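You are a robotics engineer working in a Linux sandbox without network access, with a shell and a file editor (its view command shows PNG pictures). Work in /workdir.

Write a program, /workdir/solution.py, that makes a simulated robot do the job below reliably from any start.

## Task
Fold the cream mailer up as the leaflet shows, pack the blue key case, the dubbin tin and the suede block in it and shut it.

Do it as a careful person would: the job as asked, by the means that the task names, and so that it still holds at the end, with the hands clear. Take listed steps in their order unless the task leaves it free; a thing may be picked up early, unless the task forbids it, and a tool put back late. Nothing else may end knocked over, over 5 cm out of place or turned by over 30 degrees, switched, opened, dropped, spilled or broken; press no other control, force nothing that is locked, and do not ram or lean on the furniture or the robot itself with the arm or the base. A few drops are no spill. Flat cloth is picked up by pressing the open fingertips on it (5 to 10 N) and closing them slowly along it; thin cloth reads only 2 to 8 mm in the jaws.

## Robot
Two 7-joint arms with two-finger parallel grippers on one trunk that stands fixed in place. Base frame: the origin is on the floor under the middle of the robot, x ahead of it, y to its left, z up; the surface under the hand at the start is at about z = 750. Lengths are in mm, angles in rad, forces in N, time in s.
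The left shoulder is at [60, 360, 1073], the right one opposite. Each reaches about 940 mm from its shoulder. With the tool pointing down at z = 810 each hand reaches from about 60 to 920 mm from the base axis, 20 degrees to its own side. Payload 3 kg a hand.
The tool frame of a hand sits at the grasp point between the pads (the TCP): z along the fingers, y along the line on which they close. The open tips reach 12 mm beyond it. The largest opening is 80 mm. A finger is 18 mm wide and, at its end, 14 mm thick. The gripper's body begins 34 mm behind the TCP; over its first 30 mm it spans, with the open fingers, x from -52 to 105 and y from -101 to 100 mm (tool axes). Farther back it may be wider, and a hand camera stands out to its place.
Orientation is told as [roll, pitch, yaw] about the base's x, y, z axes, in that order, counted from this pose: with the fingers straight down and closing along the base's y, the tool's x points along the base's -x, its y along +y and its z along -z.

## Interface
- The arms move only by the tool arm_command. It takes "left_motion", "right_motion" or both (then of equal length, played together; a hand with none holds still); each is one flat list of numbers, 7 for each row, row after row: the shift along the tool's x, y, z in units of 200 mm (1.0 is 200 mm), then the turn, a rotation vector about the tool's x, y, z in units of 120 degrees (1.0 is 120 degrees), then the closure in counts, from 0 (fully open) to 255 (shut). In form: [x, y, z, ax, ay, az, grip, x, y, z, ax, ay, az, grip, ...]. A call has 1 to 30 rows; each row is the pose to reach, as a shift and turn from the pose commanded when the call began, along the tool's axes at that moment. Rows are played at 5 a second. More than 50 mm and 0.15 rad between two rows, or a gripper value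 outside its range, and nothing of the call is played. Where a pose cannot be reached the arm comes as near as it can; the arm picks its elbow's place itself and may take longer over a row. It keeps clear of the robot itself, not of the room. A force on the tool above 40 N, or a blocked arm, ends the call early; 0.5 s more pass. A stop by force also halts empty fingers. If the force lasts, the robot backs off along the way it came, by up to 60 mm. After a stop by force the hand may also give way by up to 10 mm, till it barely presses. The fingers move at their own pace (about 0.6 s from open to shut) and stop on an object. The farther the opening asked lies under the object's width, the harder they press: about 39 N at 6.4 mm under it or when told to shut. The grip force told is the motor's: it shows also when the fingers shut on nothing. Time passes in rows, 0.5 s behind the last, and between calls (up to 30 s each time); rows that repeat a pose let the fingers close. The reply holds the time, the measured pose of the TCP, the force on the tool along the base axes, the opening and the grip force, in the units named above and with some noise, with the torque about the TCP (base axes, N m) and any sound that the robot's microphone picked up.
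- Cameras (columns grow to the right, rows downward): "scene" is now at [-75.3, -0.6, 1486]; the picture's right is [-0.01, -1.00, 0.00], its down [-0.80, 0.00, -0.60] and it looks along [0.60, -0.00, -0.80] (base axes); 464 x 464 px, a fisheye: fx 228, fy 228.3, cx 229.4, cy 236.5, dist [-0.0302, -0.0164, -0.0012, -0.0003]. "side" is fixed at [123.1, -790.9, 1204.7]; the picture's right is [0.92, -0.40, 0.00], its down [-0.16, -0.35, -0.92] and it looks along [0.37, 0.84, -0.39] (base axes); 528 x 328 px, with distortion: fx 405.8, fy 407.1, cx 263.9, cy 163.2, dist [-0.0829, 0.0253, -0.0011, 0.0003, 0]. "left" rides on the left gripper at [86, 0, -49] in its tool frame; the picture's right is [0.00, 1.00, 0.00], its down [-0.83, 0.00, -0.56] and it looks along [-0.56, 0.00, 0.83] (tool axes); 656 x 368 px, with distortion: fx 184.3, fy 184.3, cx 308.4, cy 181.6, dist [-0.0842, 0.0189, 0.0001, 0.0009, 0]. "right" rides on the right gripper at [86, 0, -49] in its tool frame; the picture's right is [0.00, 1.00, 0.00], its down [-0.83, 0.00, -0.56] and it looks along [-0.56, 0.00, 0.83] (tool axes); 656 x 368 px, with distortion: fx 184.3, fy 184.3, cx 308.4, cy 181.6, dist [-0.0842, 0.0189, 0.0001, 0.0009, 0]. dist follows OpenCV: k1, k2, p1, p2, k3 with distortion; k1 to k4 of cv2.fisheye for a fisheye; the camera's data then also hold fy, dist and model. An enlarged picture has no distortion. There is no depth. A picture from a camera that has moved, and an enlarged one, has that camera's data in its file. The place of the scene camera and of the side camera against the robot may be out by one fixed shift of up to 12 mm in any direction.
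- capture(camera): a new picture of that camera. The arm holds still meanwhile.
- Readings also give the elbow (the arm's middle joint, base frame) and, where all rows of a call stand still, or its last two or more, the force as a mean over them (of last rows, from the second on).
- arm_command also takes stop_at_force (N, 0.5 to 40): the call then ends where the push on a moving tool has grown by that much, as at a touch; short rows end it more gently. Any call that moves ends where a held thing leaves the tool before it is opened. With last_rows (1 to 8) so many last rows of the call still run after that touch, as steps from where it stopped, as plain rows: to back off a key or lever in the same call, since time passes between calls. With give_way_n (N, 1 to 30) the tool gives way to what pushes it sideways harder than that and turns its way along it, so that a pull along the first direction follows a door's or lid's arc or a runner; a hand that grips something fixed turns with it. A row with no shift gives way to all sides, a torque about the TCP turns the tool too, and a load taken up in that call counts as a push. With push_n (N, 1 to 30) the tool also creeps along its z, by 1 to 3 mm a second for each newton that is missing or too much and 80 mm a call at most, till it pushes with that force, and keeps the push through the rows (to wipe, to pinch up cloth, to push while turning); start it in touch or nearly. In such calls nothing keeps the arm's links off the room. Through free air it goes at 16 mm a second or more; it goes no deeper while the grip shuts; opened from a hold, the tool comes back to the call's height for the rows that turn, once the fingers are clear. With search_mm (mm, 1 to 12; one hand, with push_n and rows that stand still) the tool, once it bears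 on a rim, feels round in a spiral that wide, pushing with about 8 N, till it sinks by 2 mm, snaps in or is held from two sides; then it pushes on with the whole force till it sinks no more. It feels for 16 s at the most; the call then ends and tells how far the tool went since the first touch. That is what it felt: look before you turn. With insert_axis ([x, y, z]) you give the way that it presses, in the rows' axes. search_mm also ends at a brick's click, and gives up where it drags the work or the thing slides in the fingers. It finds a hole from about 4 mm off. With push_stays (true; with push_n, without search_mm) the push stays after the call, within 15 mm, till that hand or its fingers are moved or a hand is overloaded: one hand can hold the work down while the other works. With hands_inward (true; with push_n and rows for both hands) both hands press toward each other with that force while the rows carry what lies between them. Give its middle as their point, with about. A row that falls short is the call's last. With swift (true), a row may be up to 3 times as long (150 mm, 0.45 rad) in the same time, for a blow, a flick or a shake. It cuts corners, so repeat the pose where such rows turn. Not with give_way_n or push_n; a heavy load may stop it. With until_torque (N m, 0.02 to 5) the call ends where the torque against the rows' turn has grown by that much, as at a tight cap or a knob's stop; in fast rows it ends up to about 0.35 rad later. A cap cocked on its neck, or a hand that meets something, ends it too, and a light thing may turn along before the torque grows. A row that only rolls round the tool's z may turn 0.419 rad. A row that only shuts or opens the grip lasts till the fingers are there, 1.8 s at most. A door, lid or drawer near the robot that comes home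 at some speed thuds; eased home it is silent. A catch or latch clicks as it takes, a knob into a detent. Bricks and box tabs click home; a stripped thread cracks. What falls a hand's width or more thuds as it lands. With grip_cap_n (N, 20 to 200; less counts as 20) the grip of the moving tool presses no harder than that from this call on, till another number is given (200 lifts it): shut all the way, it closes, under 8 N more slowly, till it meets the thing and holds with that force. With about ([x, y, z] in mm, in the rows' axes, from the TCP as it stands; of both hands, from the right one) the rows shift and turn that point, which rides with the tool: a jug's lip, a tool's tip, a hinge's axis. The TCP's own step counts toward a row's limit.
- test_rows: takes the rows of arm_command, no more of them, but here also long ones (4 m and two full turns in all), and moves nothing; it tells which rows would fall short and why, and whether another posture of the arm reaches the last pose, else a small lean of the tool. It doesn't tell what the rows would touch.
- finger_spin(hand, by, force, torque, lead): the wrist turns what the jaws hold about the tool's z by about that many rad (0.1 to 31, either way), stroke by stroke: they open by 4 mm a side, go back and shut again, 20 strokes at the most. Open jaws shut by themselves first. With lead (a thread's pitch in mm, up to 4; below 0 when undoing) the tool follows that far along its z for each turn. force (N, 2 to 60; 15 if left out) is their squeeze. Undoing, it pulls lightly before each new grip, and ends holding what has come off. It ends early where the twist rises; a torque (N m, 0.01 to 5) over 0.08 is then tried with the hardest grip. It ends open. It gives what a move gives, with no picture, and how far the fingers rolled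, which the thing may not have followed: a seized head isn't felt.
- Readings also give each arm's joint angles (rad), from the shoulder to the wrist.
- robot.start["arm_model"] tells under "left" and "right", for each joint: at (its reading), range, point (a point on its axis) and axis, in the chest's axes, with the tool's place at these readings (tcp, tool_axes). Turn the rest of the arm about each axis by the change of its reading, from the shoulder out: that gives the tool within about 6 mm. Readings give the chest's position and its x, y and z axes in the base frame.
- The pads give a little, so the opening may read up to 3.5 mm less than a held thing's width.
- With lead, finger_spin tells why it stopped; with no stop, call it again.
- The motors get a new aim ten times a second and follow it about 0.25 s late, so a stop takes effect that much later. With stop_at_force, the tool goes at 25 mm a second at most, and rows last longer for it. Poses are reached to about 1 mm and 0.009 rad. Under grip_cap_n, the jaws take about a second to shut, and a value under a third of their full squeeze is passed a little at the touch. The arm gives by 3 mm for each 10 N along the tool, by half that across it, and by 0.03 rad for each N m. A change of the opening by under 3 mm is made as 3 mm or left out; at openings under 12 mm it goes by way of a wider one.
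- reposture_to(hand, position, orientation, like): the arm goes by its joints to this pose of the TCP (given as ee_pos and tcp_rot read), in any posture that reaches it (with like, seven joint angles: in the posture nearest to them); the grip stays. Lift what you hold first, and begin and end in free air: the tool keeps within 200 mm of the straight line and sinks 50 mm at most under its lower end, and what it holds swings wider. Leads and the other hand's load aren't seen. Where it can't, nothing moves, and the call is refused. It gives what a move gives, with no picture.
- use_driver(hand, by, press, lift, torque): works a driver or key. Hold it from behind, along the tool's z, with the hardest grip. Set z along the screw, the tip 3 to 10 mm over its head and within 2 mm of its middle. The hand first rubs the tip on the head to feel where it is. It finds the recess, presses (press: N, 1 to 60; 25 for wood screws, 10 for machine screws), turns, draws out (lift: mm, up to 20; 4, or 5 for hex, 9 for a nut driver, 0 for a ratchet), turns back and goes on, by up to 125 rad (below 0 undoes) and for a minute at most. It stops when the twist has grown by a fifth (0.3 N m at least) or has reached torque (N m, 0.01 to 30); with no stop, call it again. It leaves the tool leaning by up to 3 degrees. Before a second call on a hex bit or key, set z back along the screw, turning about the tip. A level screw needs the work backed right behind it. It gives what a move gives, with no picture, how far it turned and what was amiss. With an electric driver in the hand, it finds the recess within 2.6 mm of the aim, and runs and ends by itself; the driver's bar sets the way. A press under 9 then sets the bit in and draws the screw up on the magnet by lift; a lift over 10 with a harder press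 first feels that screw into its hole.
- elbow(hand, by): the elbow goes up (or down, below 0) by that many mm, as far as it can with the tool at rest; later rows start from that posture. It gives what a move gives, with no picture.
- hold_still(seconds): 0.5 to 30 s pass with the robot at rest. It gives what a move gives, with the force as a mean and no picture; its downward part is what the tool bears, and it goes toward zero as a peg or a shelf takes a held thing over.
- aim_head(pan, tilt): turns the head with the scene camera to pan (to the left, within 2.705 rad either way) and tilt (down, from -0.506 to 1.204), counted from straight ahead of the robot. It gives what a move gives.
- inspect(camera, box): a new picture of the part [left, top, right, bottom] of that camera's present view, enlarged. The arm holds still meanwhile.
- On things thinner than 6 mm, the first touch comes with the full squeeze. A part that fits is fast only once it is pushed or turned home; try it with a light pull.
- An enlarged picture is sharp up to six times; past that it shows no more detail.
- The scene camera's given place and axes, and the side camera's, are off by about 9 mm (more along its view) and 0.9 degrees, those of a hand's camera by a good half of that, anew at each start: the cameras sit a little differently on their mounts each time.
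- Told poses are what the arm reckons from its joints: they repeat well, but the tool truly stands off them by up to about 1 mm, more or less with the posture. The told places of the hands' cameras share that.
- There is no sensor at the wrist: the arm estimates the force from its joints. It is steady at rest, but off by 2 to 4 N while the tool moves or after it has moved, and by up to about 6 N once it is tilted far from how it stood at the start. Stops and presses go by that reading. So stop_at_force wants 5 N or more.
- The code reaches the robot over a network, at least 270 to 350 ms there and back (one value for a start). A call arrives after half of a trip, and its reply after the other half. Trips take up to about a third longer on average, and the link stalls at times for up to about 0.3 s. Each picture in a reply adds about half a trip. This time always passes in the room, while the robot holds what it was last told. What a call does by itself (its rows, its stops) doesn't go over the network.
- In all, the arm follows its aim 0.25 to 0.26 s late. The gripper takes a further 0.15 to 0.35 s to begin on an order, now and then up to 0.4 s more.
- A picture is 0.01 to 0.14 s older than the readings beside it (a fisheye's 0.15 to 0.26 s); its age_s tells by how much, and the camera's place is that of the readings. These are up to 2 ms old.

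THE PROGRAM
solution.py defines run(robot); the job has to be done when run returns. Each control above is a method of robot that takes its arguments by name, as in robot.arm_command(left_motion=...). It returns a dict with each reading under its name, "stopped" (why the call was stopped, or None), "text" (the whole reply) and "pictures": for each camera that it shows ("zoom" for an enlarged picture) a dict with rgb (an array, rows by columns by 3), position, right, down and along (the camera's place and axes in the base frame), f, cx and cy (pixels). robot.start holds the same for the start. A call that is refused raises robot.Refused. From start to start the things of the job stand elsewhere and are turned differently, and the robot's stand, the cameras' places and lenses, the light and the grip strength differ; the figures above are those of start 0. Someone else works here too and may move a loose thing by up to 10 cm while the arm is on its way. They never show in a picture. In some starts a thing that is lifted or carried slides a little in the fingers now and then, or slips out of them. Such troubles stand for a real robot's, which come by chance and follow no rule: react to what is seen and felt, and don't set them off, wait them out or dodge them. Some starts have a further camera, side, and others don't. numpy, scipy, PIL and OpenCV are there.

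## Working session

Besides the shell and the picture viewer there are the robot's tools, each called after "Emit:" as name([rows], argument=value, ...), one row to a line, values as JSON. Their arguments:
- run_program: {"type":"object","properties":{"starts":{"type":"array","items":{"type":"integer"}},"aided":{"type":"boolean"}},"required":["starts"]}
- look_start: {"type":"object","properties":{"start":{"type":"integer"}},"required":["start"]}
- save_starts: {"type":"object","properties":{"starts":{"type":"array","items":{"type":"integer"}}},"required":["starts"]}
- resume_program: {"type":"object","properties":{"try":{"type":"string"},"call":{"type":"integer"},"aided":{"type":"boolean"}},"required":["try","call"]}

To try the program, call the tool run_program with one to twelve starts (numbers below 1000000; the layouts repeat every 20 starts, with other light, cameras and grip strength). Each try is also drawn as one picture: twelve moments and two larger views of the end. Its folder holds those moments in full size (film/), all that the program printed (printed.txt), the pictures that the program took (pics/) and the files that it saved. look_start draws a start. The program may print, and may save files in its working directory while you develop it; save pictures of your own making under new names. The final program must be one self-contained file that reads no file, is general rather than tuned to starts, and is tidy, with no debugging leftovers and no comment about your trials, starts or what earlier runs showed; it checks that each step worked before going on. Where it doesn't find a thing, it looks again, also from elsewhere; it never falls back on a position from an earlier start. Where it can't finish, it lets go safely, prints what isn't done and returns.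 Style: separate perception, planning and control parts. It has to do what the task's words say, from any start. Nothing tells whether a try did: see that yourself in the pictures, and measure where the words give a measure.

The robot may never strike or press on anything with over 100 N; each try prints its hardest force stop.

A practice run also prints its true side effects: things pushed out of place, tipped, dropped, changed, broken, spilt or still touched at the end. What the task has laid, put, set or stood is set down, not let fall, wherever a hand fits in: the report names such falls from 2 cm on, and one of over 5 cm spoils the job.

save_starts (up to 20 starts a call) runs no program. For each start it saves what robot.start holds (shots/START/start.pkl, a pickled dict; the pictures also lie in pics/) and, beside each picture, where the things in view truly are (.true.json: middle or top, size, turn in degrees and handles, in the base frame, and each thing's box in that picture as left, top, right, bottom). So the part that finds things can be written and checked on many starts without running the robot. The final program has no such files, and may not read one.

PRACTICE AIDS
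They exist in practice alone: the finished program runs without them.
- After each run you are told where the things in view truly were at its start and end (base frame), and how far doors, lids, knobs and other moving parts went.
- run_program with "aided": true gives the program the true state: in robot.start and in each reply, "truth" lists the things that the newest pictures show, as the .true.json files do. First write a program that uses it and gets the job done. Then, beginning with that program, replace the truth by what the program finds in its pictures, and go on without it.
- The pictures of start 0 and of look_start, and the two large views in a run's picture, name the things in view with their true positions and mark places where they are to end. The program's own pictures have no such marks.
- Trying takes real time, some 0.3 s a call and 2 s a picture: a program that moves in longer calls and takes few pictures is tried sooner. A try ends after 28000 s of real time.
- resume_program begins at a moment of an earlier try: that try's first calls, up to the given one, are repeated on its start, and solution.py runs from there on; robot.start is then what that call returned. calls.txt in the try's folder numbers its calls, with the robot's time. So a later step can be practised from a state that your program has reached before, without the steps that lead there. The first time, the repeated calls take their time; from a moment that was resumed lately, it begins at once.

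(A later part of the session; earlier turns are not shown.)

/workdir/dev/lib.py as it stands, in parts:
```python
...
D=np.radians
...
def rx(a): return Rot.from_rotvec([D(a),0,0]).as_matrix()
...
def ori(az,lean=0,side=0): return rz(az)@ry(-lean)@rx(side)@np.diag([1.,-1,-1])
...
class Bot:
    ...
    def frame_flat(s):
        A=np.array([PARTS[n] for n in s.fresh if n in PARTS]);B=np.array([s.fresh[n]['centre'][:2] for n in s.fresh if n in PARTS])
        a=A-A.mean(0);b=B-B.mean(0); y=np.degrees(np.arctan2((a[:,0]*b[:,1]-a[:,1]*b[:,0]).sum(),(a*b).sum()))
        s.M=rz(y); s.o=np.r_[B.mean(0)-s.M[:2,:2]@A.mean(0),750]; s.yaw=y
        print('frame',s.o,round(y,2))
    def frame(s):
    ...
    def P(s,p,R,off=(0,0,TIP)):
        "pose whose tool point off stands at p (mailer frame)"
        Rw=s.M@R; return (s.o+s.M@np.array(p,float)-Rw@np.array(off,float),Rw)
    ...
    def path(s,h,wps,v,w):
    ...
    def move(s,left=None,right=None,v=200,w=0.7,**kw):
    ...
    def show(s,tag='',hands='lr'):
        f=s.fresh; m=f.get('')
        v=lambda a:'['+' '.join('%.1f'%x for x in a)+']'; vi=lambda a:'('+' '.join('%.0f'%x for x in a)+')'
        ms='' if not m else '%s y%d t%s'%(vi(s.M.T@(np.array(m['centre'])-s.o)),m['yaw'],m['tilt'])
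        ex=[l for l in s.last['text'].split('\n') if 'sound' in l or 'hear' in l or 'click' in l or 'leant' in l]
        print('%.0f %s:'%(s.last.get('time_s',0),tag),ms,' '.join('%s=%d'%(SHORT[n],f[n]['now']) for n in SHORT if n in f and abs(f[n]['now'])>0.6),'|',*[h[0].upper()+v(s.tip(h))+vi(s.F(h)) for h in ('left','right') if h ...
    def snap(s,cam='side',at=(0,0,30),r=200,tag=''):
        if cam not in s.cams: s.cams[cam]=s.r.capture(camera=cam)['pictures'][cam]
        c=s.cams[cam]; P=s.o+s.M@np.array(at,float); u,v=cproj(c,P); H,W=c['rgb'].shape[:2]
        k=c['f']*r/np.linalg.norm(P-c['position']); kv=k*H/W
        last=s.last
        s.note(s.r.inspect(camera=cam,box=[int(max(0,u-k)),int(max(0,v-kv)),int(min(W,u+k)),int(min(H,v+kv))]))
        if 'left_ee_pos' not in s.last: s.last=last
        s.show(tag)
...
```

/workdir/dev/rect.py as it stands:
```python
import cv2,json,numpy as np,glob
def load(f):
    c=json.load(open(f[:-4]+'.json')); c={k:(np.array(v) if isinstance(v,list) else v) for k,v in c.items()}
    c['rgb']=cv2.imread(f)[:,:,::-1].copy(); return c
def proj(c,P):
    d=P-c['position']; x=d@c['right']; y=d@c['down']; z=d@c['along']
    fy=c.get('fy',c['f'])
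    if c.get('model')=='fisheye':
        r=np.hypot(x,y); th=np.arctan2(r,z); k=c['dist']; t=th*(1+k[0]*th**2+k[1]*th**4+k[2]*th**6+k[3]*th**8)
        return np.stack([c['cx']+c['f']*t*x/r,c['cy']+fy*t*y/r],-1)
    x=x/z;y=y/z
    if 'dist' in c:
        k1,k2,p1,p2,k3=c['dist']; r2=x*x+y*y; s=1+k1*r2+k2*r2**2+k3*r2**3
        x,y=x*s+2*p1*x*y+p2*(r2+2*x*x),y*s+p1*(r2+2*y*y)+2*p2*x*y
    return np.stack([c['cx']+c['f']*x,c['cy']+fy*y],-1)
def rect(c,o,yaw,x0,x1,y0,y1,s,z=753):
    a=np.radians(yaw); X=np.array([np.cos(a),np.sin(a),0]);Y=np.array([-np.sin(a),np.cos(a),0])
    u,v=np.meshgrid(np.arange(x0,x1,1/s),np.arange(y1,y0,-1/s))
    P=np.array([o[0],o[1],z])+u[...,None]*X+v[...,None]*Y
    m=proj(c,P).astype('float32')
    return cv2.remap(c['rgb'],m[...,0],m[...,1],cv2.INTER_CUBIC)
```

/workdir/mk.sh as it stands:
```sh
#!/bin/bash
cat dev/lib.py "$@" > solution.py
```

View /workdir/pics/leaf.png

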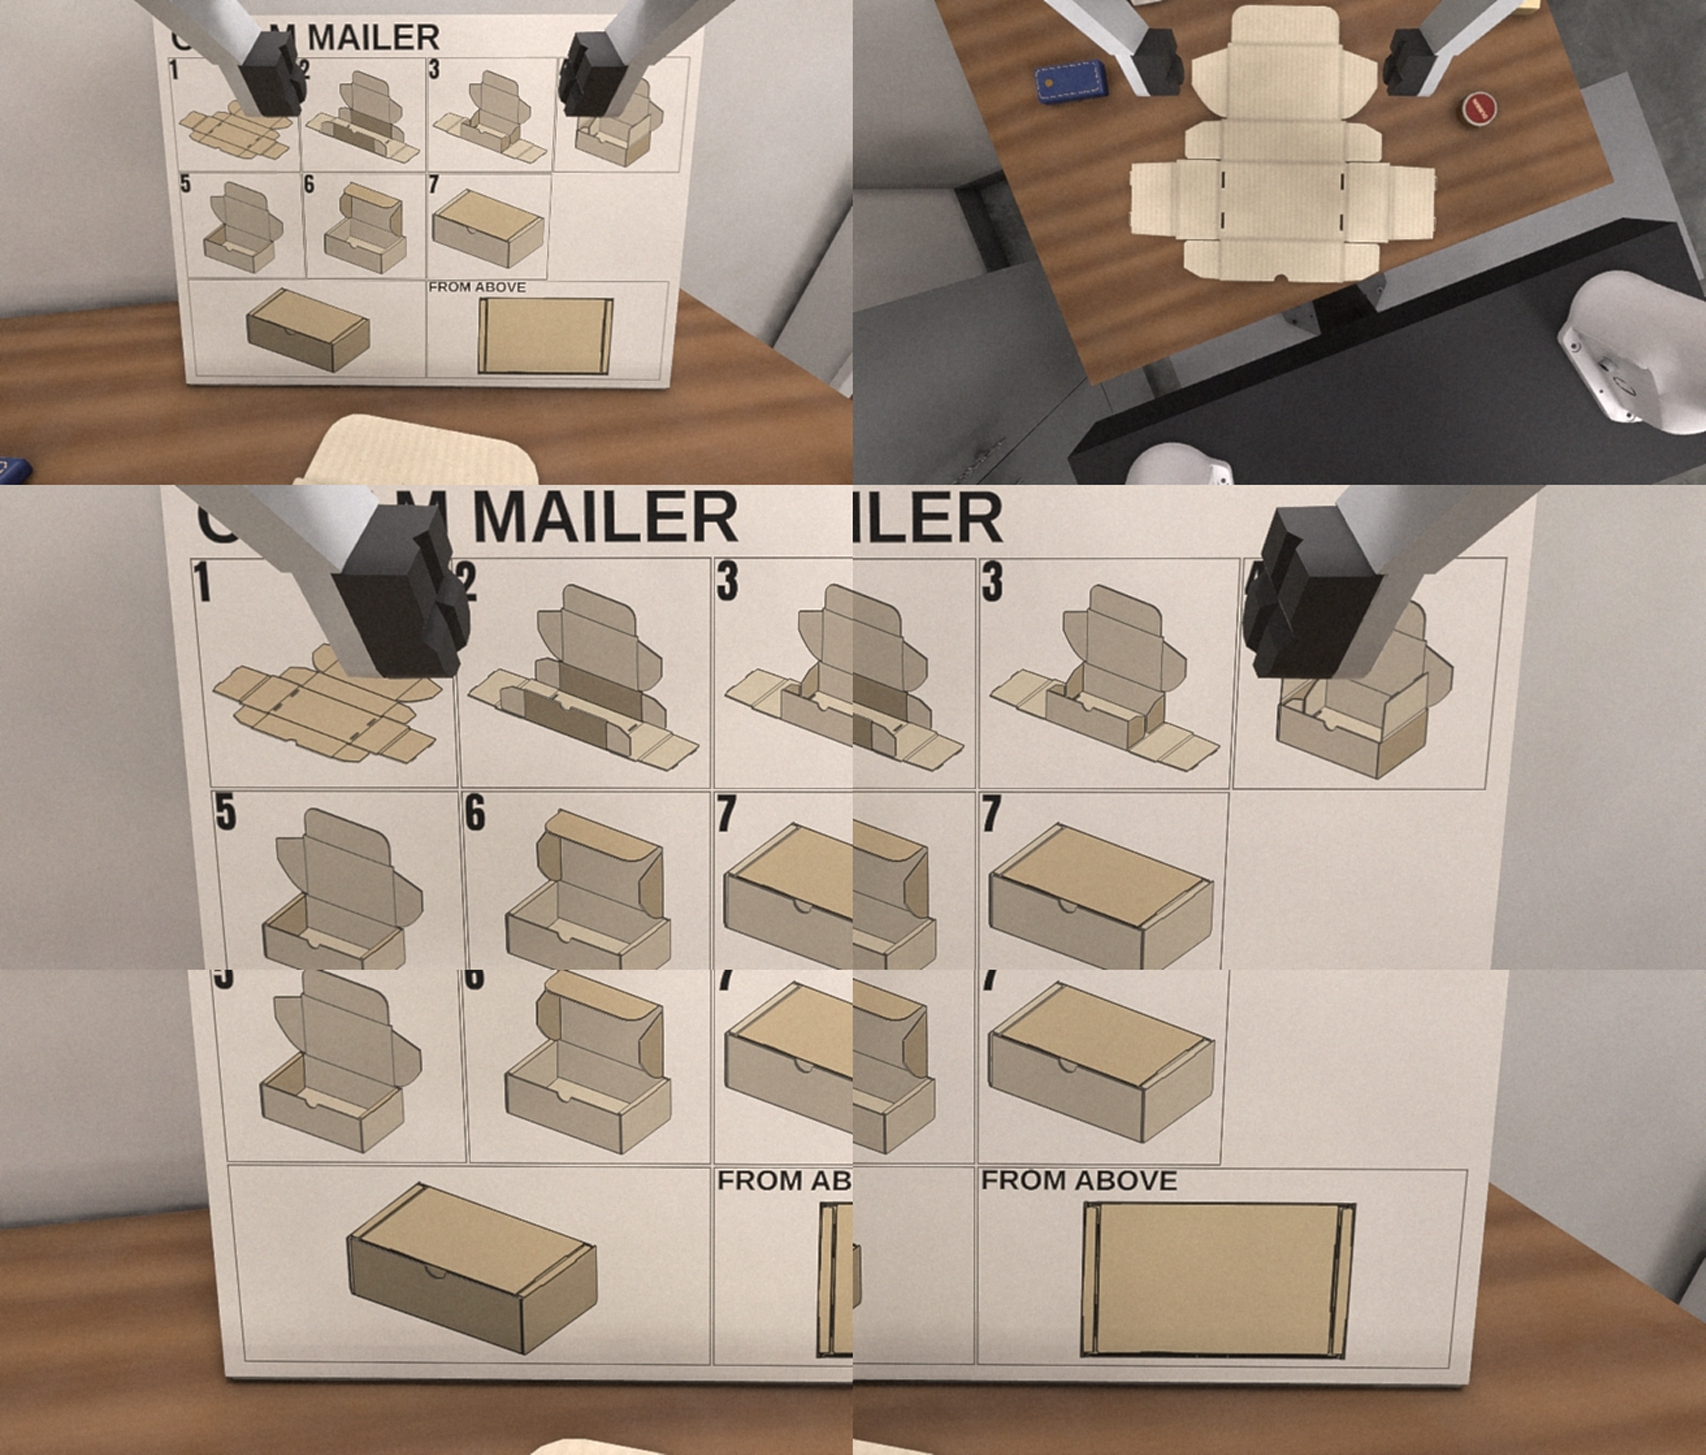

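View /workdir/pics/all_scene.png

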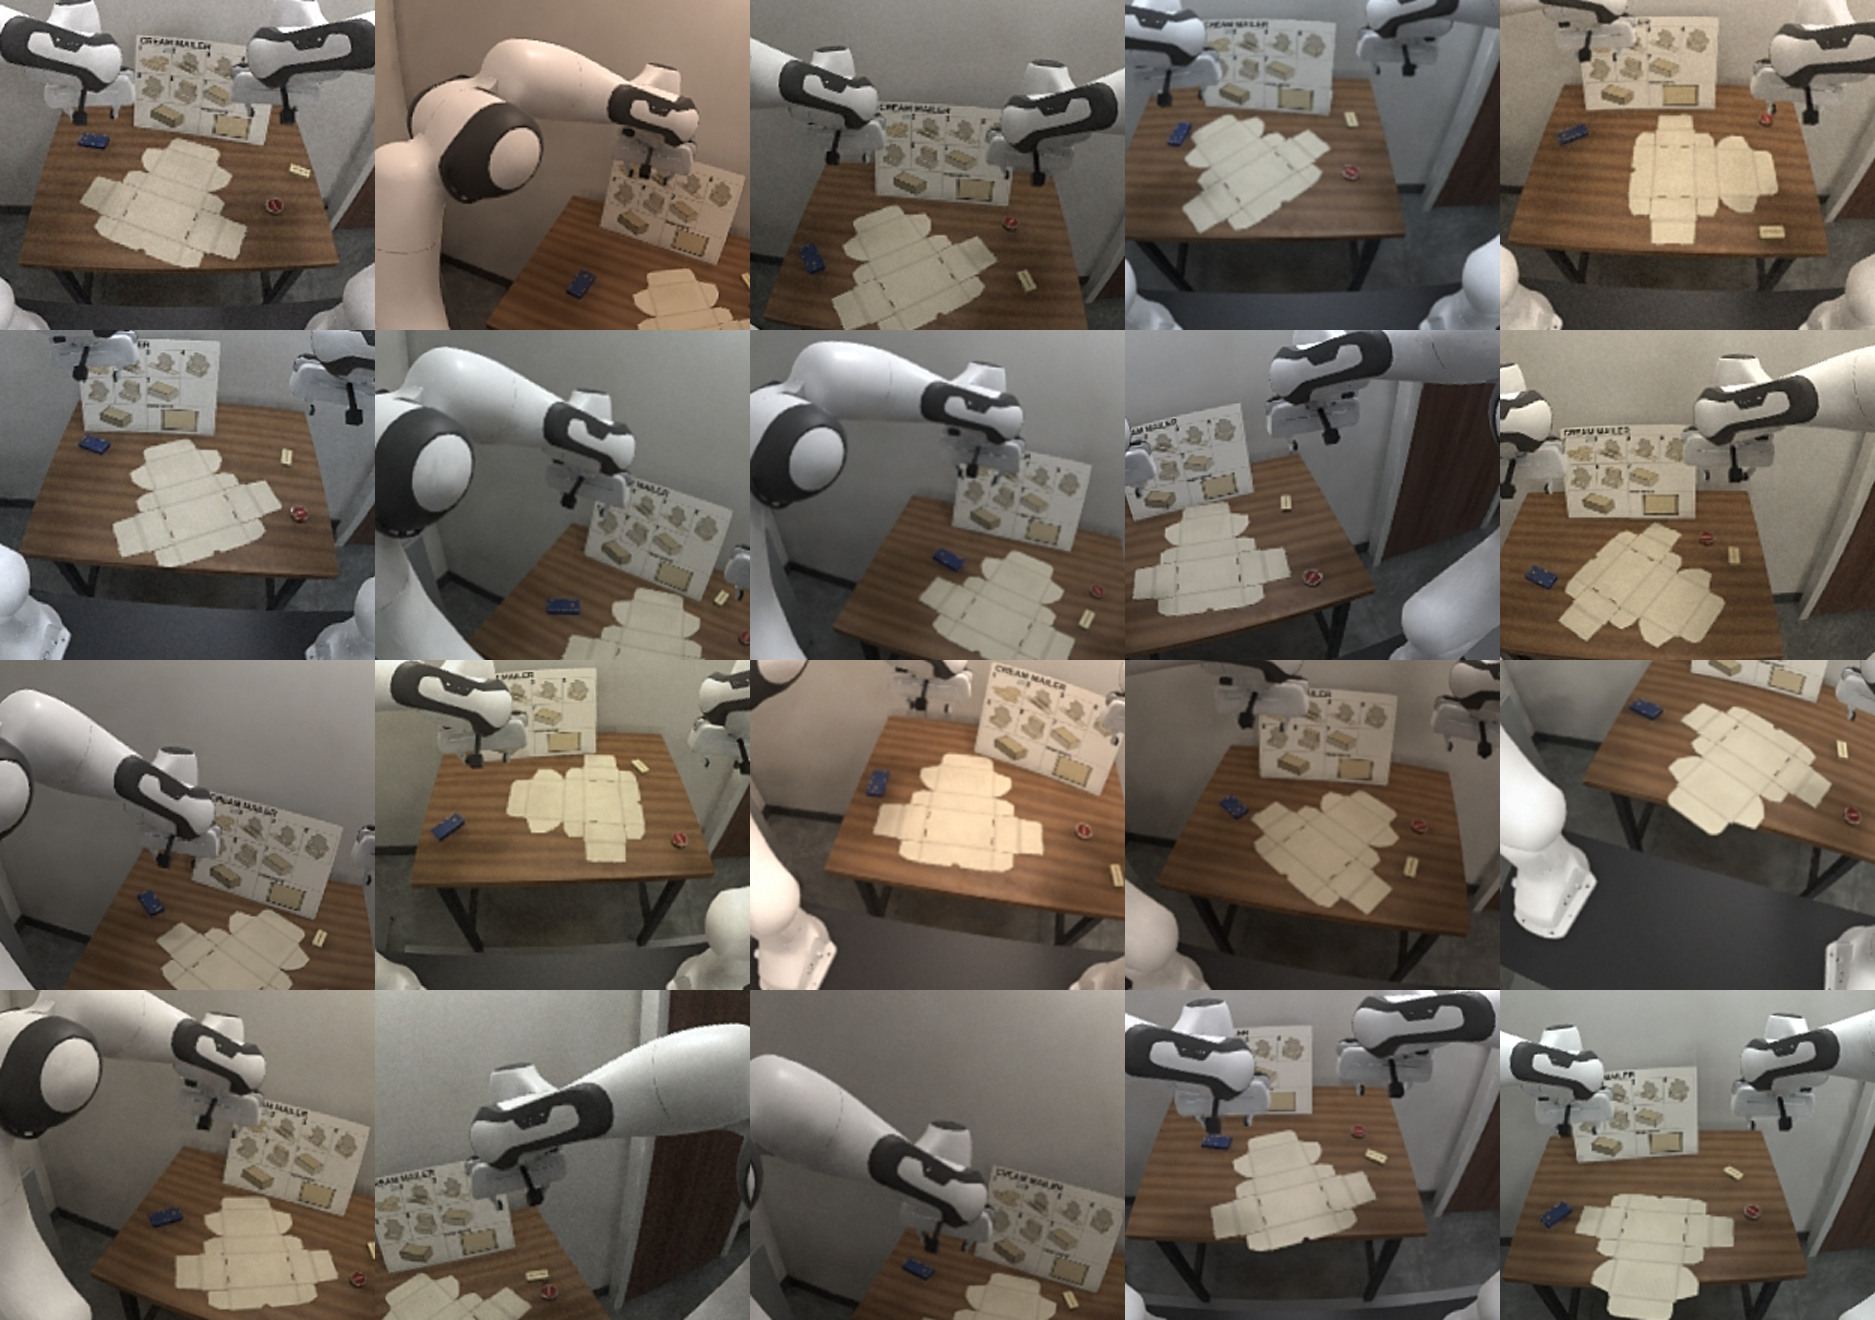

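```bash
cd /workdir; python3 -c "
import json
d=json.load(open('shots/8/pics/000_scene.true.json'))
for t in d['things']: print(t)
" | cut -c1-500; python3 -c "
import pickle
s=pickle.load(open('shots/8/start.pkl','rb'))
print(s.keys()); print(s['arm_model'])"
```

```text
{'name': 'cream mailer', 'centre': [489.0, 45.0, 751.0], 'size': [186.0, 113.0, 3.0], 'yaw': -97.0, 'tilt': 0, 'foot_top_z': [750.0, 753.0], 'box': [143, 259, 189, 289]}
{'name': 'blue key case', 'centre': [472.0, 361.0, 758.0], 'size': [95.0, 50.0, 17.0], 'yaw': 169.0, 'tilt': 0, 'foot_top_z': [750.0, 767.0], 'box': [87, 279, 105, 304]}
{'name': 'cream mailer inside', 'top': [493.0, 45.0, 753.0], 'size': [142.0, 86.0], 'yaw': -97.0}
{'name': 'dubbin tin', 'centre': [385.0, -218.0, 758.0], 'size': [48.0, 48.0, 17.0], 'yaw': -51.0, 'tilt': 0, 'foot_top_z': [750.0, 767.0], 'box': [229, 270, 242, 282]}
{'name': 'suede block', 'centre': [678.0, -237.0, 758.0], 'size': [62.0, 30.0, 17.0], 'yaw': -14.0, 'tilt': 0, 'foot_top_z': [750.0, 767.0], 'box': [214, 221, 221, 232]}
{'name': 'cream mailer left wall top', 'centre': [507.0, 202.0, 751.0], 'moves': 'turns', 'axis': [0.99, -0.12, 0.0], 'pivot': [507.0, 198.0, 751.0], 'now': 0.0, 'shut_open': [90.0, 0.0]}
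{'name': 'cream mailer left outer wall', 'centre': [503.0, 168.0, 751.0], 'moves': 'turns', 'axis': [0.99, -0.12, 0.0], 'pivot': [500.0, 138.0, 751.0], 'now': -0.0, 'shut_open': [90.0, 0.0], 'box': [128, 265, 146, 291]}
{'name': 'cream mailer left inner wall', 'centre': [511.0, 235.0, 751.0], 'handles': [[514.0, 257.0, 751.0]], 'moves': 'turns', 'axis': [0.99, -0.12, 0.0], 'pivot': [508.0, 205.0, 751.0], 'now': 0.0, 'shut_open': [90.0, 0.0], 'box': [114, 268, 131, 292]}
{'name': 'cream mailer left back ear', 'centre': [587.0, 149.0, 751.0], 'handles': [[586.0, 169.0, 751.0]], 'moves': 'turns', 'axis': [0.99, -0.12, 0.0], 'pivot': [587.0, 124.0, 751.0], 'now': 0.0, 'shut_open': [90.0, 0.0], 'box': [134, 255, 146, 267]}
{'name': 'cream mailer left front ear', 'centre': [417.0, 169.0, 751.0], 'handles': [[423.0, 188.0, 751.0]], 'moves': 'turns', 'axis': [0.99, -0.12, 0.0], 'pivot': [412.0, 145.0, 751.0], 'now': -0.0, 'shut_open': [90.0, 0.0], 'box': [132, 287, 145, 302]}
{'name': 'cream mailer back wall', 'centre': [576.0, 35.0, 751.0], 'moves': 'turns', 'axis': [-0.12, -0.99, 0.0], 'pivot': [545.0, 39.0, 751.0], 'now': -0.0, 'shut_open': [90.0, 0.0], 'box': [144, 248, 186, 267]}
{'name': 'cream mailer left lid wing', 'centre': [673.0, 129.0, 751.0], 'handles': [[687.0, 149.0, 751.0]], 'moves': 'turns', 'axis': [0.99, -0.12, 0.0], 'pivot': [668.0, 107.0, 751.0], 'now': 0.0, 'shut_open': [90.0, 0.0], 'box': [137, 238, 148, 254]}
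{'name': 'cream mailer front wall', 'centre': [403.0, 55.0, 751.0], 'moves': 'turns', 'axis': [0.12, 0.99, 0.0], 'pivot': [433.0, 52.0, 751.0], 'now': 0.0, 'shut_open': [90.0, 0.0], 'box': [143, 279, 191, 303]}
{'name': 'cream mailer right inner wall', 'centre': [467.0, -145.0, 751.0], 'handles': [[464.0, -167.0, 751.0]], 'moves': 'turns', 'axis': [-0.99, 0.12, 0.0], 'pivot': [470.0, -115.0, 751.0], 'now': 0.0, 'shut_open': [90.0, 0.0], 'box': [202, 256, 221, 278]}
{'name': 'cream mailer lid', 'centre': [660.0, 25.0, 751.0], 'moves': 'turns', 'axis': [-0.12, -0.99, 0.0], 'pivot': [606.0, 32.0, 751.0], 'now': -0.0, 'shut_open': [90.0, 0.0], 'box': [146, 232, 183, 254]}
{'name': 'cream mailer right wall top', 'centre': [471.0, -112.0, 751.0], 'moves': 'turns', 'axis': [-0.99, 0.12, 0.0], 'pivot': [471.0, -108.0, 751.0], 'now': 0.0, 'shut_open': [90.0, 0.0]}
dict_keys(['stopped', 'text', 'time_s', 'left_ee_pos', 'left_tcp_rot', 'left_contact_force', 'left_wrist_torque', 'left_grip_width', 'left_finger_force', 'left_joint angles', 'left_elbow', 'right_ee_pos', 'right_tcp_rot', 'right_contact_force', 'right_wrist_torque', 'right_grip_width', 'right_finger_force', 'right_joint angles', 'right_elbow', 'chest position', 'chest axes', 'head pan, tilt', 'pictures', 'arm_model'])
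{'left': {'at': [0.26913, -0.13596, 0.08482, 2.28376, 0.01361, 0.99519, 0.34592], 'range': [[-2.86234, 2.86234], [-1.72788, 1.72788], [-2.86234, 2.86234], [0.10472, 3.03687], [-2.86234, 2.86234], [-0.57596, 3.12414], [-3.64774, 2.07694]], 'point': [[60.0, 360.0, 0.0], [60.0, 360.0, 0.0], [18.7, 371.4, 313.1], [95.3, 343.0, 324.2], [440.0, 217.6, 183.8], [440.0, 217.6, 183.8], [522.7, 187.9, 76.6]], 'axis': [[0.0, 0.0, -1.0], [0.2659, 0.964, 0.0], [0.1307, -0.0361, -0.9908], [0.3459, 0.9382, 0.0115], [-0.7883, 0.284, 0.5458], [0.3389, 0.9408, 0.0], [0.0016, -0.0006, 1.0]], 'slides': [False, False, False, False, False, False, False], 'tcp': [522.5, 187.9, -23.4], 'tool_axes': [[-1.0, -0.0001, 0.0016], [-0.0001, 1.0, 0.0006], [-0.0016, 0.0006, -1.0]]}, 'right': {'at': [0.1042, -0.24627, 0.09844, 2.30733, 0.0274, 1.07949, 0.18605], 'range': [[-2.86234, 2.86234], [-1.72788, 1.72788], [-2.86234, 2.86234], [0.10472, 3.03687], [-2.86234, 2.86234], [-0.57596, 3.12414], [-3.64774, 2.07694]], 'point': [[60.0, -360.0, 0.0], [60.0, -360.0, 0.0], [-16.6, -368.0, 306.5], [61.7, -351.7, 326.5], [432.2, -279.4, 218.0], [432.2, -279.4, 218.0], [518.7, -263.0, 111.0]], 'axis': [[0.0, 0.0, 1.0], [-0.1039, 0.9946, 0.0], [-0.2424, -0.0253, 0.9698], [-0.1983, 0.9799, -0.024], [0.8663, 0.1638, -0.4718], [-0.1856, 0.9826, 0.0003], [-0.0002, 0.0002, -1.0]], 'slides': [False, False, False, False, False, False, False], 'tcp': [518.7, -263.0, 11.0], 'tool_axes': [[-1.0, -0.0006, 0.0002], [-0.0006, 1.0, 0.0002], [-0.0002, 0.0002, -1.0]]}}
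```

```bash
cd /workdir; cat > dev/top.py <<'E'
import sys; sys.path.insert(0,'dev')
from rect import *
ims=[]
for s in range(20):
    c=load(f'shots/{s}/pics/000_scene.png')
    im=rect(c,(0,0),-90,-560,560,200,1050,0.33,750)[:,:,::-1].copy()
    f=lambda x,y:(int((560-y)*.33),int((1050-x)*.33))
    for x in (300,500,700,900): cv2.line(im,f(x,560),f(x,-560),(255,255,0),1)
    cv2.line(im,f(200,0),f(1050,0),(255,255,0),1)
    cv2.putText(im,str(s),(3,14),0,0.5,(0,255,0),1); ims.append(im)
    th={t['name']:t for fn in glob.glob(f'shots/{s}/pics/*.true.json') for t in json.load(open(fn))['things']}
    print(s,*['%s(%d %d y%d)'%(n[:3],*th[n]['centre'][:2],th[n]['yaw']) for n in ('cream mailer','blue key case','dubbin tin','suede block') if n in th],[n for n in th if not n.startswith(('cream','blue','dub','sue'))], th['cream mailer']['foot_top_z'] if 'cream mailer' in th else '')
cv2.imwrite('pics/a.png',np.vstack([np.hstack(ims[i:i+5]) for i in range(0,20,5)]))
E
python3 dev/top.py
```

```text
0 cre(408 44 y-112) blu(676 262 y77) dub(428 -261 y13) sue(553 -365 y-113) [] [750.0, 753.0]
1 cre(434 -136 y-63) blu(533 226 y-9) dub(626 -308 y59) sue(712 -278 y34) ['leaflet'] [750.0, 753.0]
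2 cre(419 71 y-57) blu(455 370 y-143) dub(631 -185 y-42) sue(429 -212 y-159) [] [750.0, 753.0]
3 cre(492 108 y-52) blu(667 376 y166) dub(491 -146 y54) sue(702 -169 y7) [] [750.0, 753.0]
4 cre(497 30 y-178) blu(624 351 y118) dub(708 -251 y-173) sue(307 -217 y91) ['leaflet'] [750.0, 753.0]
5 cre(406 -7 y-66) blu(642 331 y67) dub(427 -274 y-68) sue(632 -260 y167) ['leaflet'] [750.0, 753.0]
6 cre(421 49 y-79) blu(502 341 y-62) dub(621 -203 y161) sue(747 -97 y-19) ['leaflet'] [750.0, 753.0]
7 cre(464 -7 y-105) blu(643 181 y70) dub(640 -298 y-144) sue(524 -262 y-22) ['leaflet'] [750.0, 753.0]
8 cre(489 45 y-97) blu(472 361 y169) dub(385 -218 y-51) sue(678 -237 y-14) [] [750.0, 753.0]
9 cre(514 137 y147) blu(490 380 y68) dub(646 -102 y-90) sue(573 -176 y-5) [] [750.0, 753.0]
10 cre(418 13 y-121) blu(618 287 y-134) dub(397 -253 y164) sue(597 -233 y160) ['leaflet'] [750.0, 753.0]
11 cre(625 -182 y-5) blu(537 274 y-47) dub(462 -381 y15) sue(774 -329 y27) [] [750.0, 753.0]
12 cre(439 43 y-88) blu(549 298 y-177) dub(489 -299 y176) sue(364 -392 y9) ['leaflet'] [750.0, 753.0]
13 cre(489 103 y-125) blu(607 377 y-126) dub(629 -183 y120) sue(474 -154 y168) ['leaflet'] [750.0, 753.0]
14 cre(530 0 y67) blu(587 334 y70) dub(401 -285 y-69) sue(619 -249 y6) [] [750.0, 753.0]
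15 cre(493 52 y-66) blu(566 358 y-45) dub(544 -228 y-55) sue(666 -278 y22) ['leaflet'] [750.0, 753.0]
16 cre(417 24 y-65) blu(768 326 y-165) dub(486 -256 y-19) sue(556 -249 y77) ['leaflet'] [750.0, 753.0]
17 cre(403 3 y-91) blu(623 300 y-105) dub(423 -266 y6) sue(618 -174 y-155) ['leaflet'] [750.0, 753.0]
18 cre(456 34 y-75) blu(694 280 y79) dub(724 -172 y80) sue(613 -211 y58) [] [750.0, 753.0]
19 cre(535 36 y82) blu(578 332 y136) dub(569 -248 y47) sue(737 -217 y-137) ['leaflet'] [750.0, 753.0]
```

View /workdir/pics/a.png

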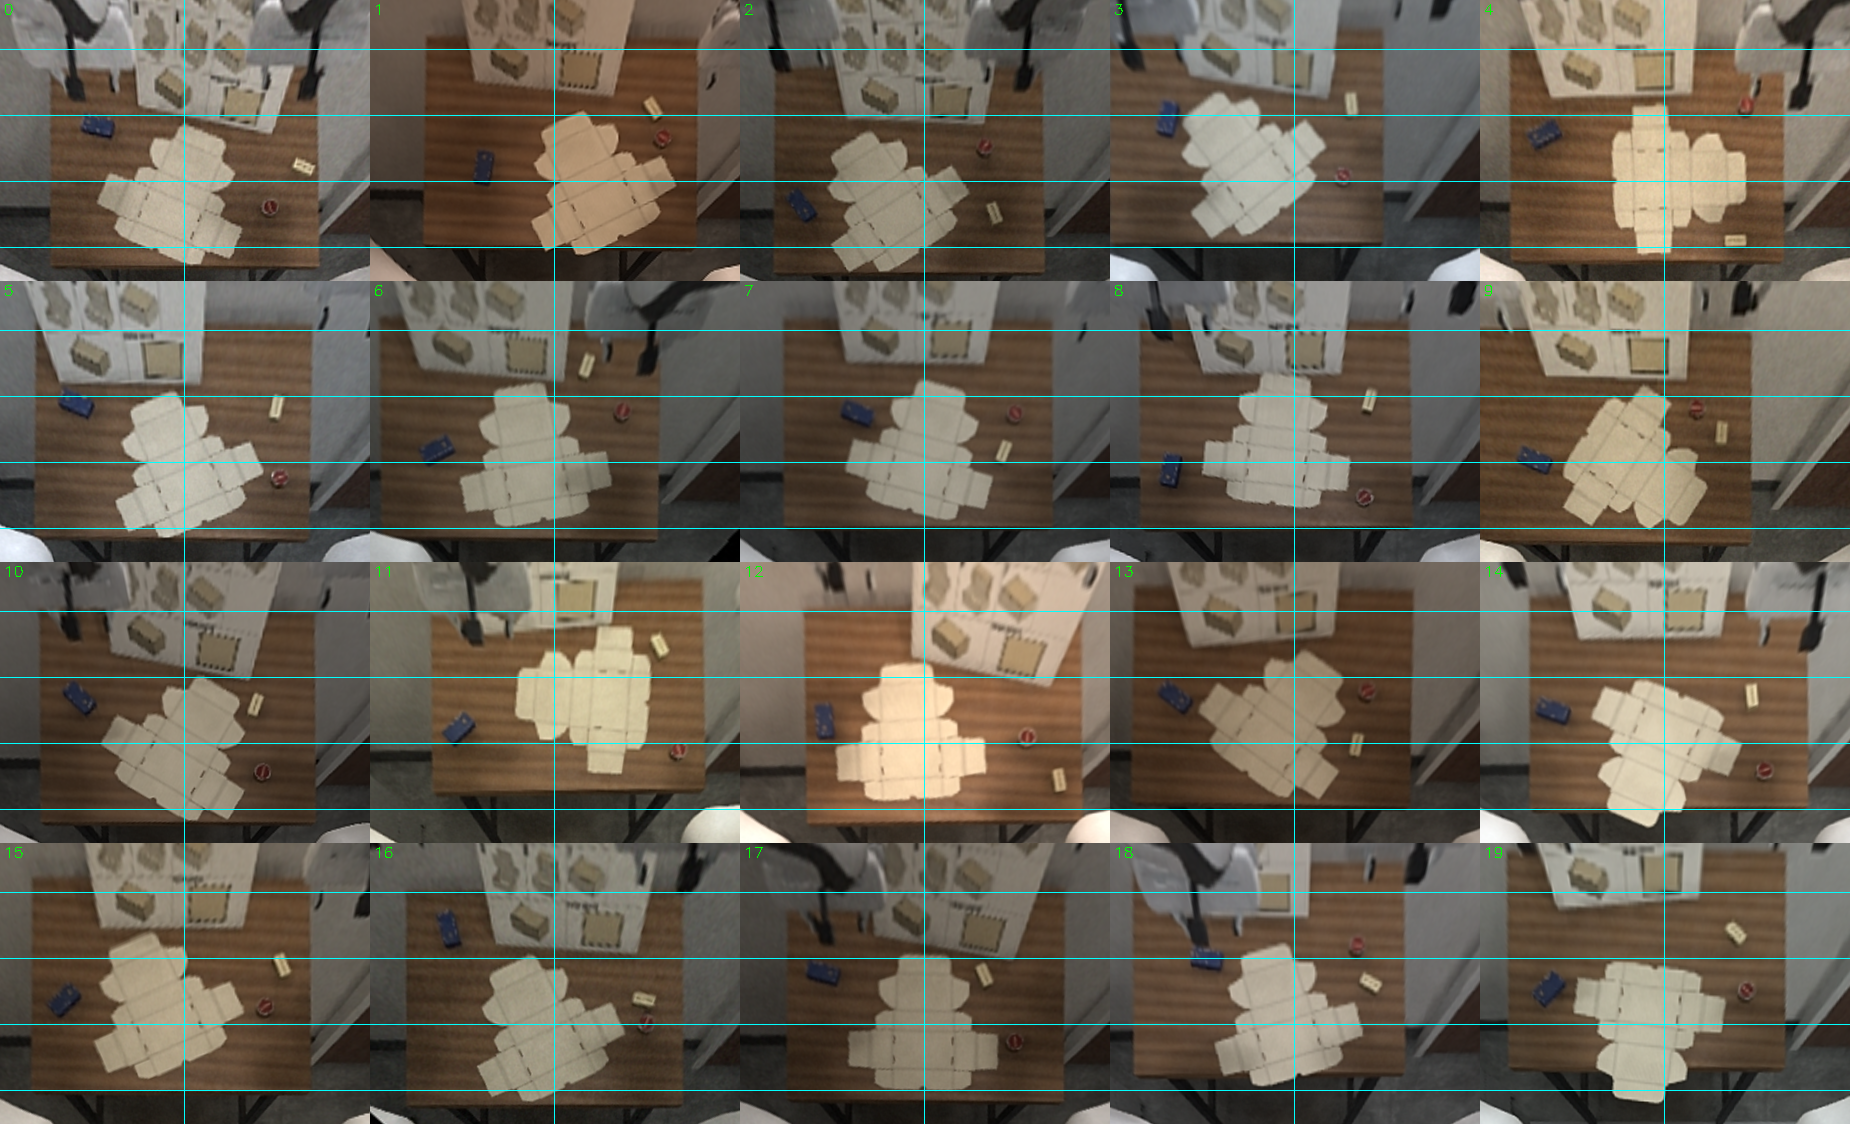

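```bash
cd /workdir; cat > dev/ops.py <<'E'
def hp(H,az,r,t,n=0,dz=0):
    "point at radius r, fold angle t, n off the outer face, about hinge H with outward azimuth az"
    u=np.array([np.cos(D(az)),np.sin(D(az)),0]); c,s=np.cos(D(t)),np.sin(D(t))
    return np.array([H[0],H[1],1.5])+u*(r*c+n*s)+np.array([0,0,r*s-n*c+dz])
class Pad:
    def __init__(s,b,h,H,az,L,camaz,w=56):
        s.b,s.h,s.H,s.az,s.L,s.camaz,s.w=b,h,H,az,L,camaz,w
        s.sg=1 if (camaz-az)%360==270 else -1
    def at(s,p,lean=4): return s.b.P(p,ori(s.camaz,0,-lean*s.sg),(0,-s.sg*s.w/2,12))
    def flat(s,r,z,lean=4): return s.at(hp(s.H,s.az,r,0,0,z-1.5),lean)
    def mv(s,w,tag,**k): s.b.move(**{s.h:w},**k); s.b.show(tag,s.h[0])
    def arc(s,t,pre):
        L=s.L
        if t<=90: return s.at(hp(s.H,s.az,L-np.interp(t,[50,90],[pre,1]),t,np.interp(t,[50,90],[0,1.5]),-np.interp(t,[0,45,80],[.3,1.8,10])))
        return s.at(hp(s.H,s.az,L-11,t,1.5),np.interp(t,[90,130],[4,0]))
    def fold(s,pre=3.5,t1=173):
        L=s.L
        s.b.move(**{s.h:[s.flat(L+10,80)+(s.w,),s.flat(L+8,12)]})
        s.mv([s.flat(L+6,3),s.flat(L+5,1.2),s.flat(L-pre,1.2)],'in',v=40)
        s.mv([s.arc(t,pre) for t in (2,5,9,14,20,26,32,38,45)],'45')
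        s.mv([s.arc(t,pre) for t in range(52,91,6)],'88')
        s.mv([s.arc(t,pre) for t in np.linspace(98,t1,9)],'over')
        s.mv([s.arc(t,pre) for t in np.linspace(t1-15,90,5)]+[s.flat(12,L-8),s.flat(12,L+25)],'rel')
def hold(b,h,p,az,lean=-8,w=70,depth=5,z0=70):
    R=ori(az,lean); off=(9*np.sign(-lean),0,12)
    b.move(**{h:[b.P((*p,z0),R)+(w,),b.P((*p,8),R,off)]})
    b.move(**{h:[b.P((*p,3-depth),R,off)]},v=30); b.show('hold',h[0])
def up(b,h,dz=90):
    p,R=b.cmd[h]; return (p+[0,0,dz],R)
def joints(b):
    print('   q',*[np.degrees(b.last[h+'_joint angles']).round().astype(int) for h in ('left','right')])
def tent(b,B,L,A,camaz=0,r=38):
    e=lambda a:np.array([0,np.cos(D(a)),np.sin(D(a))])
    p=np.array([0,56.5,1.5])+60.8*e(B)+110*e(B+L)+r*e(A)
    return b.P(p,rx(A-90)@ori(camaz),(0,0,0))
E
cat > dev/e4.py <<'E'
def run(robot):
    b=Bot(robot); b.snap('scene',r=330); b.frame_flat(); b.snap('scene',at=(0,80,0),r=100)
    b.move(left=[b.P((0,-130,150),ori(0))],right=[b.P((0,190,150),ori(90))])
    hold(b,'right',(0,175),90); joints(b)
    Pad(b,'left',(30,-56.5),-90,60.3,0).fold()
    b.move(right=[up(b,'right',120),b.P((0,300,120),ori(0))],left=[up(b,'left',40)])
    b.snap('scene',at=(0,100,0),r=200); b.frame()
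    hold(b,'left',(0,-8),-90,lean=0,z0=120); joints(b)
    b.snap('scene',at=(0,200,0),r=200)
    Pad(b,'right',(0,227),90,54,0).fold()
    b.move(left=[up(b,'left',120)])
    b.snap('scene',at=(0,60,0),r=200); b.frame()
    b.snap('scene',at=(0,170,0),r=200)
    hold(b,'left',(175,0),0,z0=120); joints(b)
    p,R=tent(b,0,0,90)
    b.move(right=[(p+[0,0,50],R,30),(p,R),0]); b.show('pinch','r')
    b.move(right=[tent(b,0,0,a) for a in (80,70,62)]); b.show('back','r')
    for B in (8,14,20,26):
        L=-B-np.degrees(np.arcsin(60.8*np.sin(D(B))/110))
        b.move(right=[tent(b,B,L,62)],v=30); b.show('B%d L%d'%(B,L),'r')
E
./mk.sh dev/ops.py dev/e4.py
```

```text
(no output)
```

Emit:
run_program(starts=[4], aided=true)

```text
start 4: the program ran to its end; ended at 62 s after 33 calls; force stops 1, the hardest at 40 N; side effects: mailer right inner is still touched; picture: runs/013_start4/film.png
truly, at the start (base frame, mm): cream mailer middle [497.0, 30.0, 751.0], turned -178.0 degrees; blue key case middle [624.0, 351.0, 758.0], turned 118.0 degrees; cream mailer inside top [497.0, 26.0, 753.0], turned -178.0 degrees; dubbin tin middle [708.0, -251.0, 758.0], turned -173.0 degrees; suede block middle [307.0, -217.0, 758.0], turned 91.0 degrees; leaflet middle [814.0, 124.0, 895.0], turned -88.0 degrees; cream mailer tuck flap middle [503.0, -224.0, 751.0], turned to -0.0 degrees (shut 90.0, open 0.0); cream mailer lid middle [501.0, -142.0, 751.0], turned to -0.0 degrees (shut 90.0, open 0.0); cream mailer right lid wing middle [397.0, -145.0, 751.0], turned to 0.0 degrees (shut 90.0, open 0.0); cream mailer left front ear middle [609.0, 119.0, 751.0], turned to -0.0 degrees (shut 90.0, open 0.0); cream mailer left lid wing middle [606.0, -140.0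, 751.0], turned to 0.0 degrees (shut 90.0, open 0.0); cream mailer back wall middle [499.0, -57.0, 751.0], turned to -0.0 degrees (shut 90.0, open 0.0); cream mailer right back ear middle [384.0, -58.0, 751.0], turned to 0.0 degrees (shut 90.0, open 0.0); cream mailer front wall middle [494.0, 117.0, 751.0], turned to 0.0 degrees (shut 90.0, open 0.0); cream mailer left wall top middle [654.0, 35.0, 751.0], turned to 0.0 degrees (shut 90.0, open 0.0); cream mailer left inner wall middle [688.0, 35.0, 751.0], turned to 0.0 degrees (shut 90.0, open 0.0)
truly, at the end (base frame, mm): cream mailer middle [496.0, 27.0, 752.0], turned -178.0 degrees; blue key case middle [624.0, 351.0, 758.0], turned 118.0 degrees; cream mailer inside top [497.0, 23.0, 753.0], turned -178.0 degrees; dubbin tin middle [708.0, -251.0, 758.0], turned -173.0 degrees; suede block middle [307.0, -217.0, 758.0], turned 91.0 degrees; cream mailer right wall top middle [339.0, 21.0, 751.0], turned to -0.4 degrees (shut 90.0, open 0.0); cream mailer right inner wall middle [305.0, 20.0, 751.0], turned to 0.5 degrees (shut 90.0, open 0.0); cream mailer tuck flap middle [506.0, -227.0, 752.0], turned to 0.0 degrees (shut 90.0, open 0.0); cream mailer right outer wall middle [373.0, 23.0, 751.0], turned to -0.0 degrees (shut 90.0, open 0.0); cream mailer lid middle [503.0, -145.0, 752.0], turned to -0.0 degrees (shut 90.0, open 0.0); cream mailer right front ear middle [379.0, 108.0, 752.0], turned to -0.0 degrees (shut 90.0, open 0.0); cream mailer right back ear middle [385.0, -63.0, 752.0], turned to 0.0 degrees (shut 90.0, open 0.0); cream mailer right lid wing middle [398.0, -150.0, 752.0], turned to 0.8 degrees (shut 90.0, open 0.0); cream mailer left lid wing middle [607.0, -142.0, 752.0], turned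 to 0.5 degrees (shut 90.0, open 0.0); cream mailer back wall middle [500.0, -60.0, 752.0], turned to -0.0 degrees (shut 90.0, open 0.0); cream mailer front wall middle [493.0, 114.0, 752.0], turned to 0.3 degrees (shut 90.0, open 0.0)
truly, parts that move: cream mailer tuck flap turns from 90 (shut) to 0 (open) degrees: -0 at the start, -0 to 0.3 on the way, 0 at the end; cream mailer lid turns from 90 (shut) to 0 (open) degrees: -0 at the start, -0 to 0.1 on the way, -0 at the end; cream mailer right lid wing turns from 90 (shut) to 0 (open) degrees: 0 at the start, 0 to 0.8 on the way, 0.8 at the end; cream mailer left front ear turns from 90 (shut) to 0 (open) degrees: -0 at the start, -0 to -0 on the way, -0 at the end; cream mailer left lid wing turns from 90 (shut) to 0 (open) degrees: 0 at the start, 0 to 0.5 on the way, 0.5 at the end; cream mailer back wall turns from 90 (shut) to 0 (open) degrees: -0 at the start, -0.2 to -0 on the way, -0 at the end; cream mailer right back ear turns from 90 (shut) to 0 (open) degrees: 0 at the start, 0 to 0 on the way, 0 at the end; cream mailer front wall turns from 90 (shut) to 0 (open) degrees: 0 at the start, 0 to 0.3 on the way, 0.3 at the end
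0 : (497 30 1) y-178 t0  | L[650.6 230.8 259.5](0 0 0) R[465.0 -229.3 256.3](0 0 0)
frame [496.6  30.3 750. ] -178.48
0 : (-0 0 1) y-178 t0  | L[-159.2 -196.3 259.5](0 0 0) R[38.5 258.6 256.3](0 0 0)
8 hold: (-0 0 2) y-178 t0  | R[-0.0 166.2 3.9](3 0 12)
   q [ 15   3  10 142  -1  35  27] [ 15  27  11 138  11  12 -78]
11 in: (-0 0 2) y-178 t0  | L[30.1 -88.8 3.2](1 -8 2)
14 45: (-0 8 2) y-178 t0 rW=0 | L[29.7 -68.6 41.7](-1 -1 -0)
17 88: (-0 8 2) y-178 t0 rW=0 | L[30.3 -31.9 52.1](0 -1 -2)
19 over: (-0 8 2) y-178 t0 rW=0 | L[30.5 20.0 8.9](-2 0 -1)
22 rel: (-0 8 2) y-178 t0 rW=0 | L[30.7 -40.7 87.5](-0 1 -0)
26 : (1 8 2) y-178 t0 rW=0 | L[30.2 -40.6 126.8](-1 -1 -1) R[0.1 300.0 119.8](2 -0 2)
frame [496.  22. 750.] -178.03
  !! left err 6.2 stopped in row 2 (left hand): the force on the tool passed its limit at 40 N (the readings are from after the stop); the commanded pose is now the measured one ['stops so far: 1, the hardest at 40 N', 'stopped in row 2 (left hand): the force on the tool passed its limit at 40 N (the readings are from after the stop); the commanded pose is now the measured one']
31 hold: (0 0 1) y-178 t0  | L[-0.5 -7.9 4.2](1 1 -0)
   q [ 21  33  14 125 -20  24 -37] [ 14   4  -2 147   0  29  10]
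31 : (0 0 1) y-178 t0  | L[-0.5 -7.9 4.2](1 1 -0) R[1.5 291.8 119.8](0 -0 2)
35 in: (-0 -5 2) y-178 t0 rW=0 | R[-0.1 250.2 3.1](1 -0 1)
38 45: (-0 -5 2) y-178 t0 rW=0 | R[0.3 234.8 36.8](0 -0 -0)
40 88: (-0 -5 2) y-178 t0 rW=0 | R[0.3 202.8 45.4](1 -0 1)
43 over: (-0 -5 1) y-178 t0 rW=0 | R[-0.2 156.7 7.9](-1 -0 3)
45 rel: (-0 -5 1) y-178 t0 rW=0 | R[-0.1 211.9 80.2](-0 0 0)
47 : (-0 -5 1) y-178 t0 rW=0 | L[-0.4 -8.3 123.2](-1 -1 -1) R[-0.1 211.4 80.3](1 -0 1)
frame [496.2  27.2 750. ] -178.07
47 : (0 0 1) y-178 t0 rW=0 | L[-0.0 -3.2 123.2](-1 -1 -1) R[0.1 216.5 80.3](1 -0 1)
53 hold: (0 0 2) y-178 t0 rW=0 | L[165.9 0.2 4.7](1 -4 17)
   q [ 41  23   4 146 -51   9  97] [ 19  12   2 143   8  23  12]
55 pinch: (0 0 2) y-178 t0 rW=0 | R[0.5 227.1 27.3](0 -1 2)
57 back: (0 0 2) y-178 t0 rW=0 | R[-0.4 239.4 24.4](0 -1 2)
58 B8 L-12: (0 0 2) y-178 t0 rW=0 | R[0.1 238.4 24.7](-0 -1 3)
60 B14 L-21: (0 0 2) y-178 t0 rW=0 | R[0.0 237.1 24.8](-0 -1 3)
61 B20 L-30: (0 0 2) y-178 t0 rW=0 | R[0.2 234.2 24.5](0 -0 3)
62 B26 L-40: (0 0 2) y-178 t0 rW=0 | R[0.3 229.9 24.2](0 1 2)
```

```bash
cd /workdir; python3 - <<'E'
s=open('dev/ops.py').read()
a=s.index('    def fold(');b=s.index('def up(')
s=s[:a]+'''    def fold(s,ts,pre=3.5):
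        L=s.L
        s.b.move(**{s.h:[s.flat(L+10,80)+(s.w,),s.flat(L+8,12)]})
        s.mv([s.flat(L+6,4),s.flat(L+5,2.5),s.flat(L+5,1.2),s.flat(L+2,1.2),s.flat(L,1.2),s.flat(L-pre/2,1.2),s.flat(L-pre,1.2)],'in',v=40)
        for t in ts: s.mv([s.arc(x,pre) for x in t],'t%d'%t[-1])
def hold(b,h,p,az,lean=-8,w=70,depth=6,z0=70):
    R=ori(az,lean); off=(8*np.sign(-lean),0,12)
    b.move(**{h:[b.P((*p,z0),R)+(w,),b.P((*p,9),R,off)]})
    b.move(**{h:[b.P((*p,z),R,off) for z in (6,4.5,3,1.5,3-depth/2-1,3-depth)]}); b.show('hold',h[0])
'''+s[b:]
open('dev/ops.py','w').write(s)
E
cat > dev/e4.py <<'E'
def run(robot):
    b=Bot(robot); b.snap('scene',r=330); b.frame_flat(); b.snap('scene',at=(0,20,0),r=100)
    b.move(left=[b.P((35,-130,150),ori(0))],right=[b.P((-30,100,150),ori(90)),b.P((-30,60,150),ori(180))])
    hold(b,'right',(-30,5),180,lean=-24,depth=7); joints(b)
    P=Pad(b,'left',(35,-56.5),-90,60.3,0)
    P.fold([(1,2,3,5),(8,12,16),(20,26,32),(38,45),(52,58,64,70),(76,82,88,94,100)]); joints(b)
    b.snap('scene',at=(0,0,0),r=200)
    P.mv([P.arc(t,3) for t in (90,80,70,60,50)]+[P.flat(60,40),P.flat(65,100)],'rel')
    b.move(right=[up(b,'right',120),b.P((0,200,130),ori(90)),b.P((50,260,130),ori(0))])
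    b.snap('scene',at=(0,60,0),r=200); b.frame()
    b.snap('scene',at=(0,170,0),r=200)
    hold(b,'left',(180,0),0,lean=-20,z0=120); joints(b)
    P=Pad(b,'right',(50,56.5),90,224.5,0)
    P.fold([(.3,.6,1,2),(4,6,8,10),(13,16,20),(25,30),(35,40),(45,50),(55,60)],pre=2.5); joints(b)
E
./mk.sh dev/ops.py dev/e4.py
```

```text
(no output)
```

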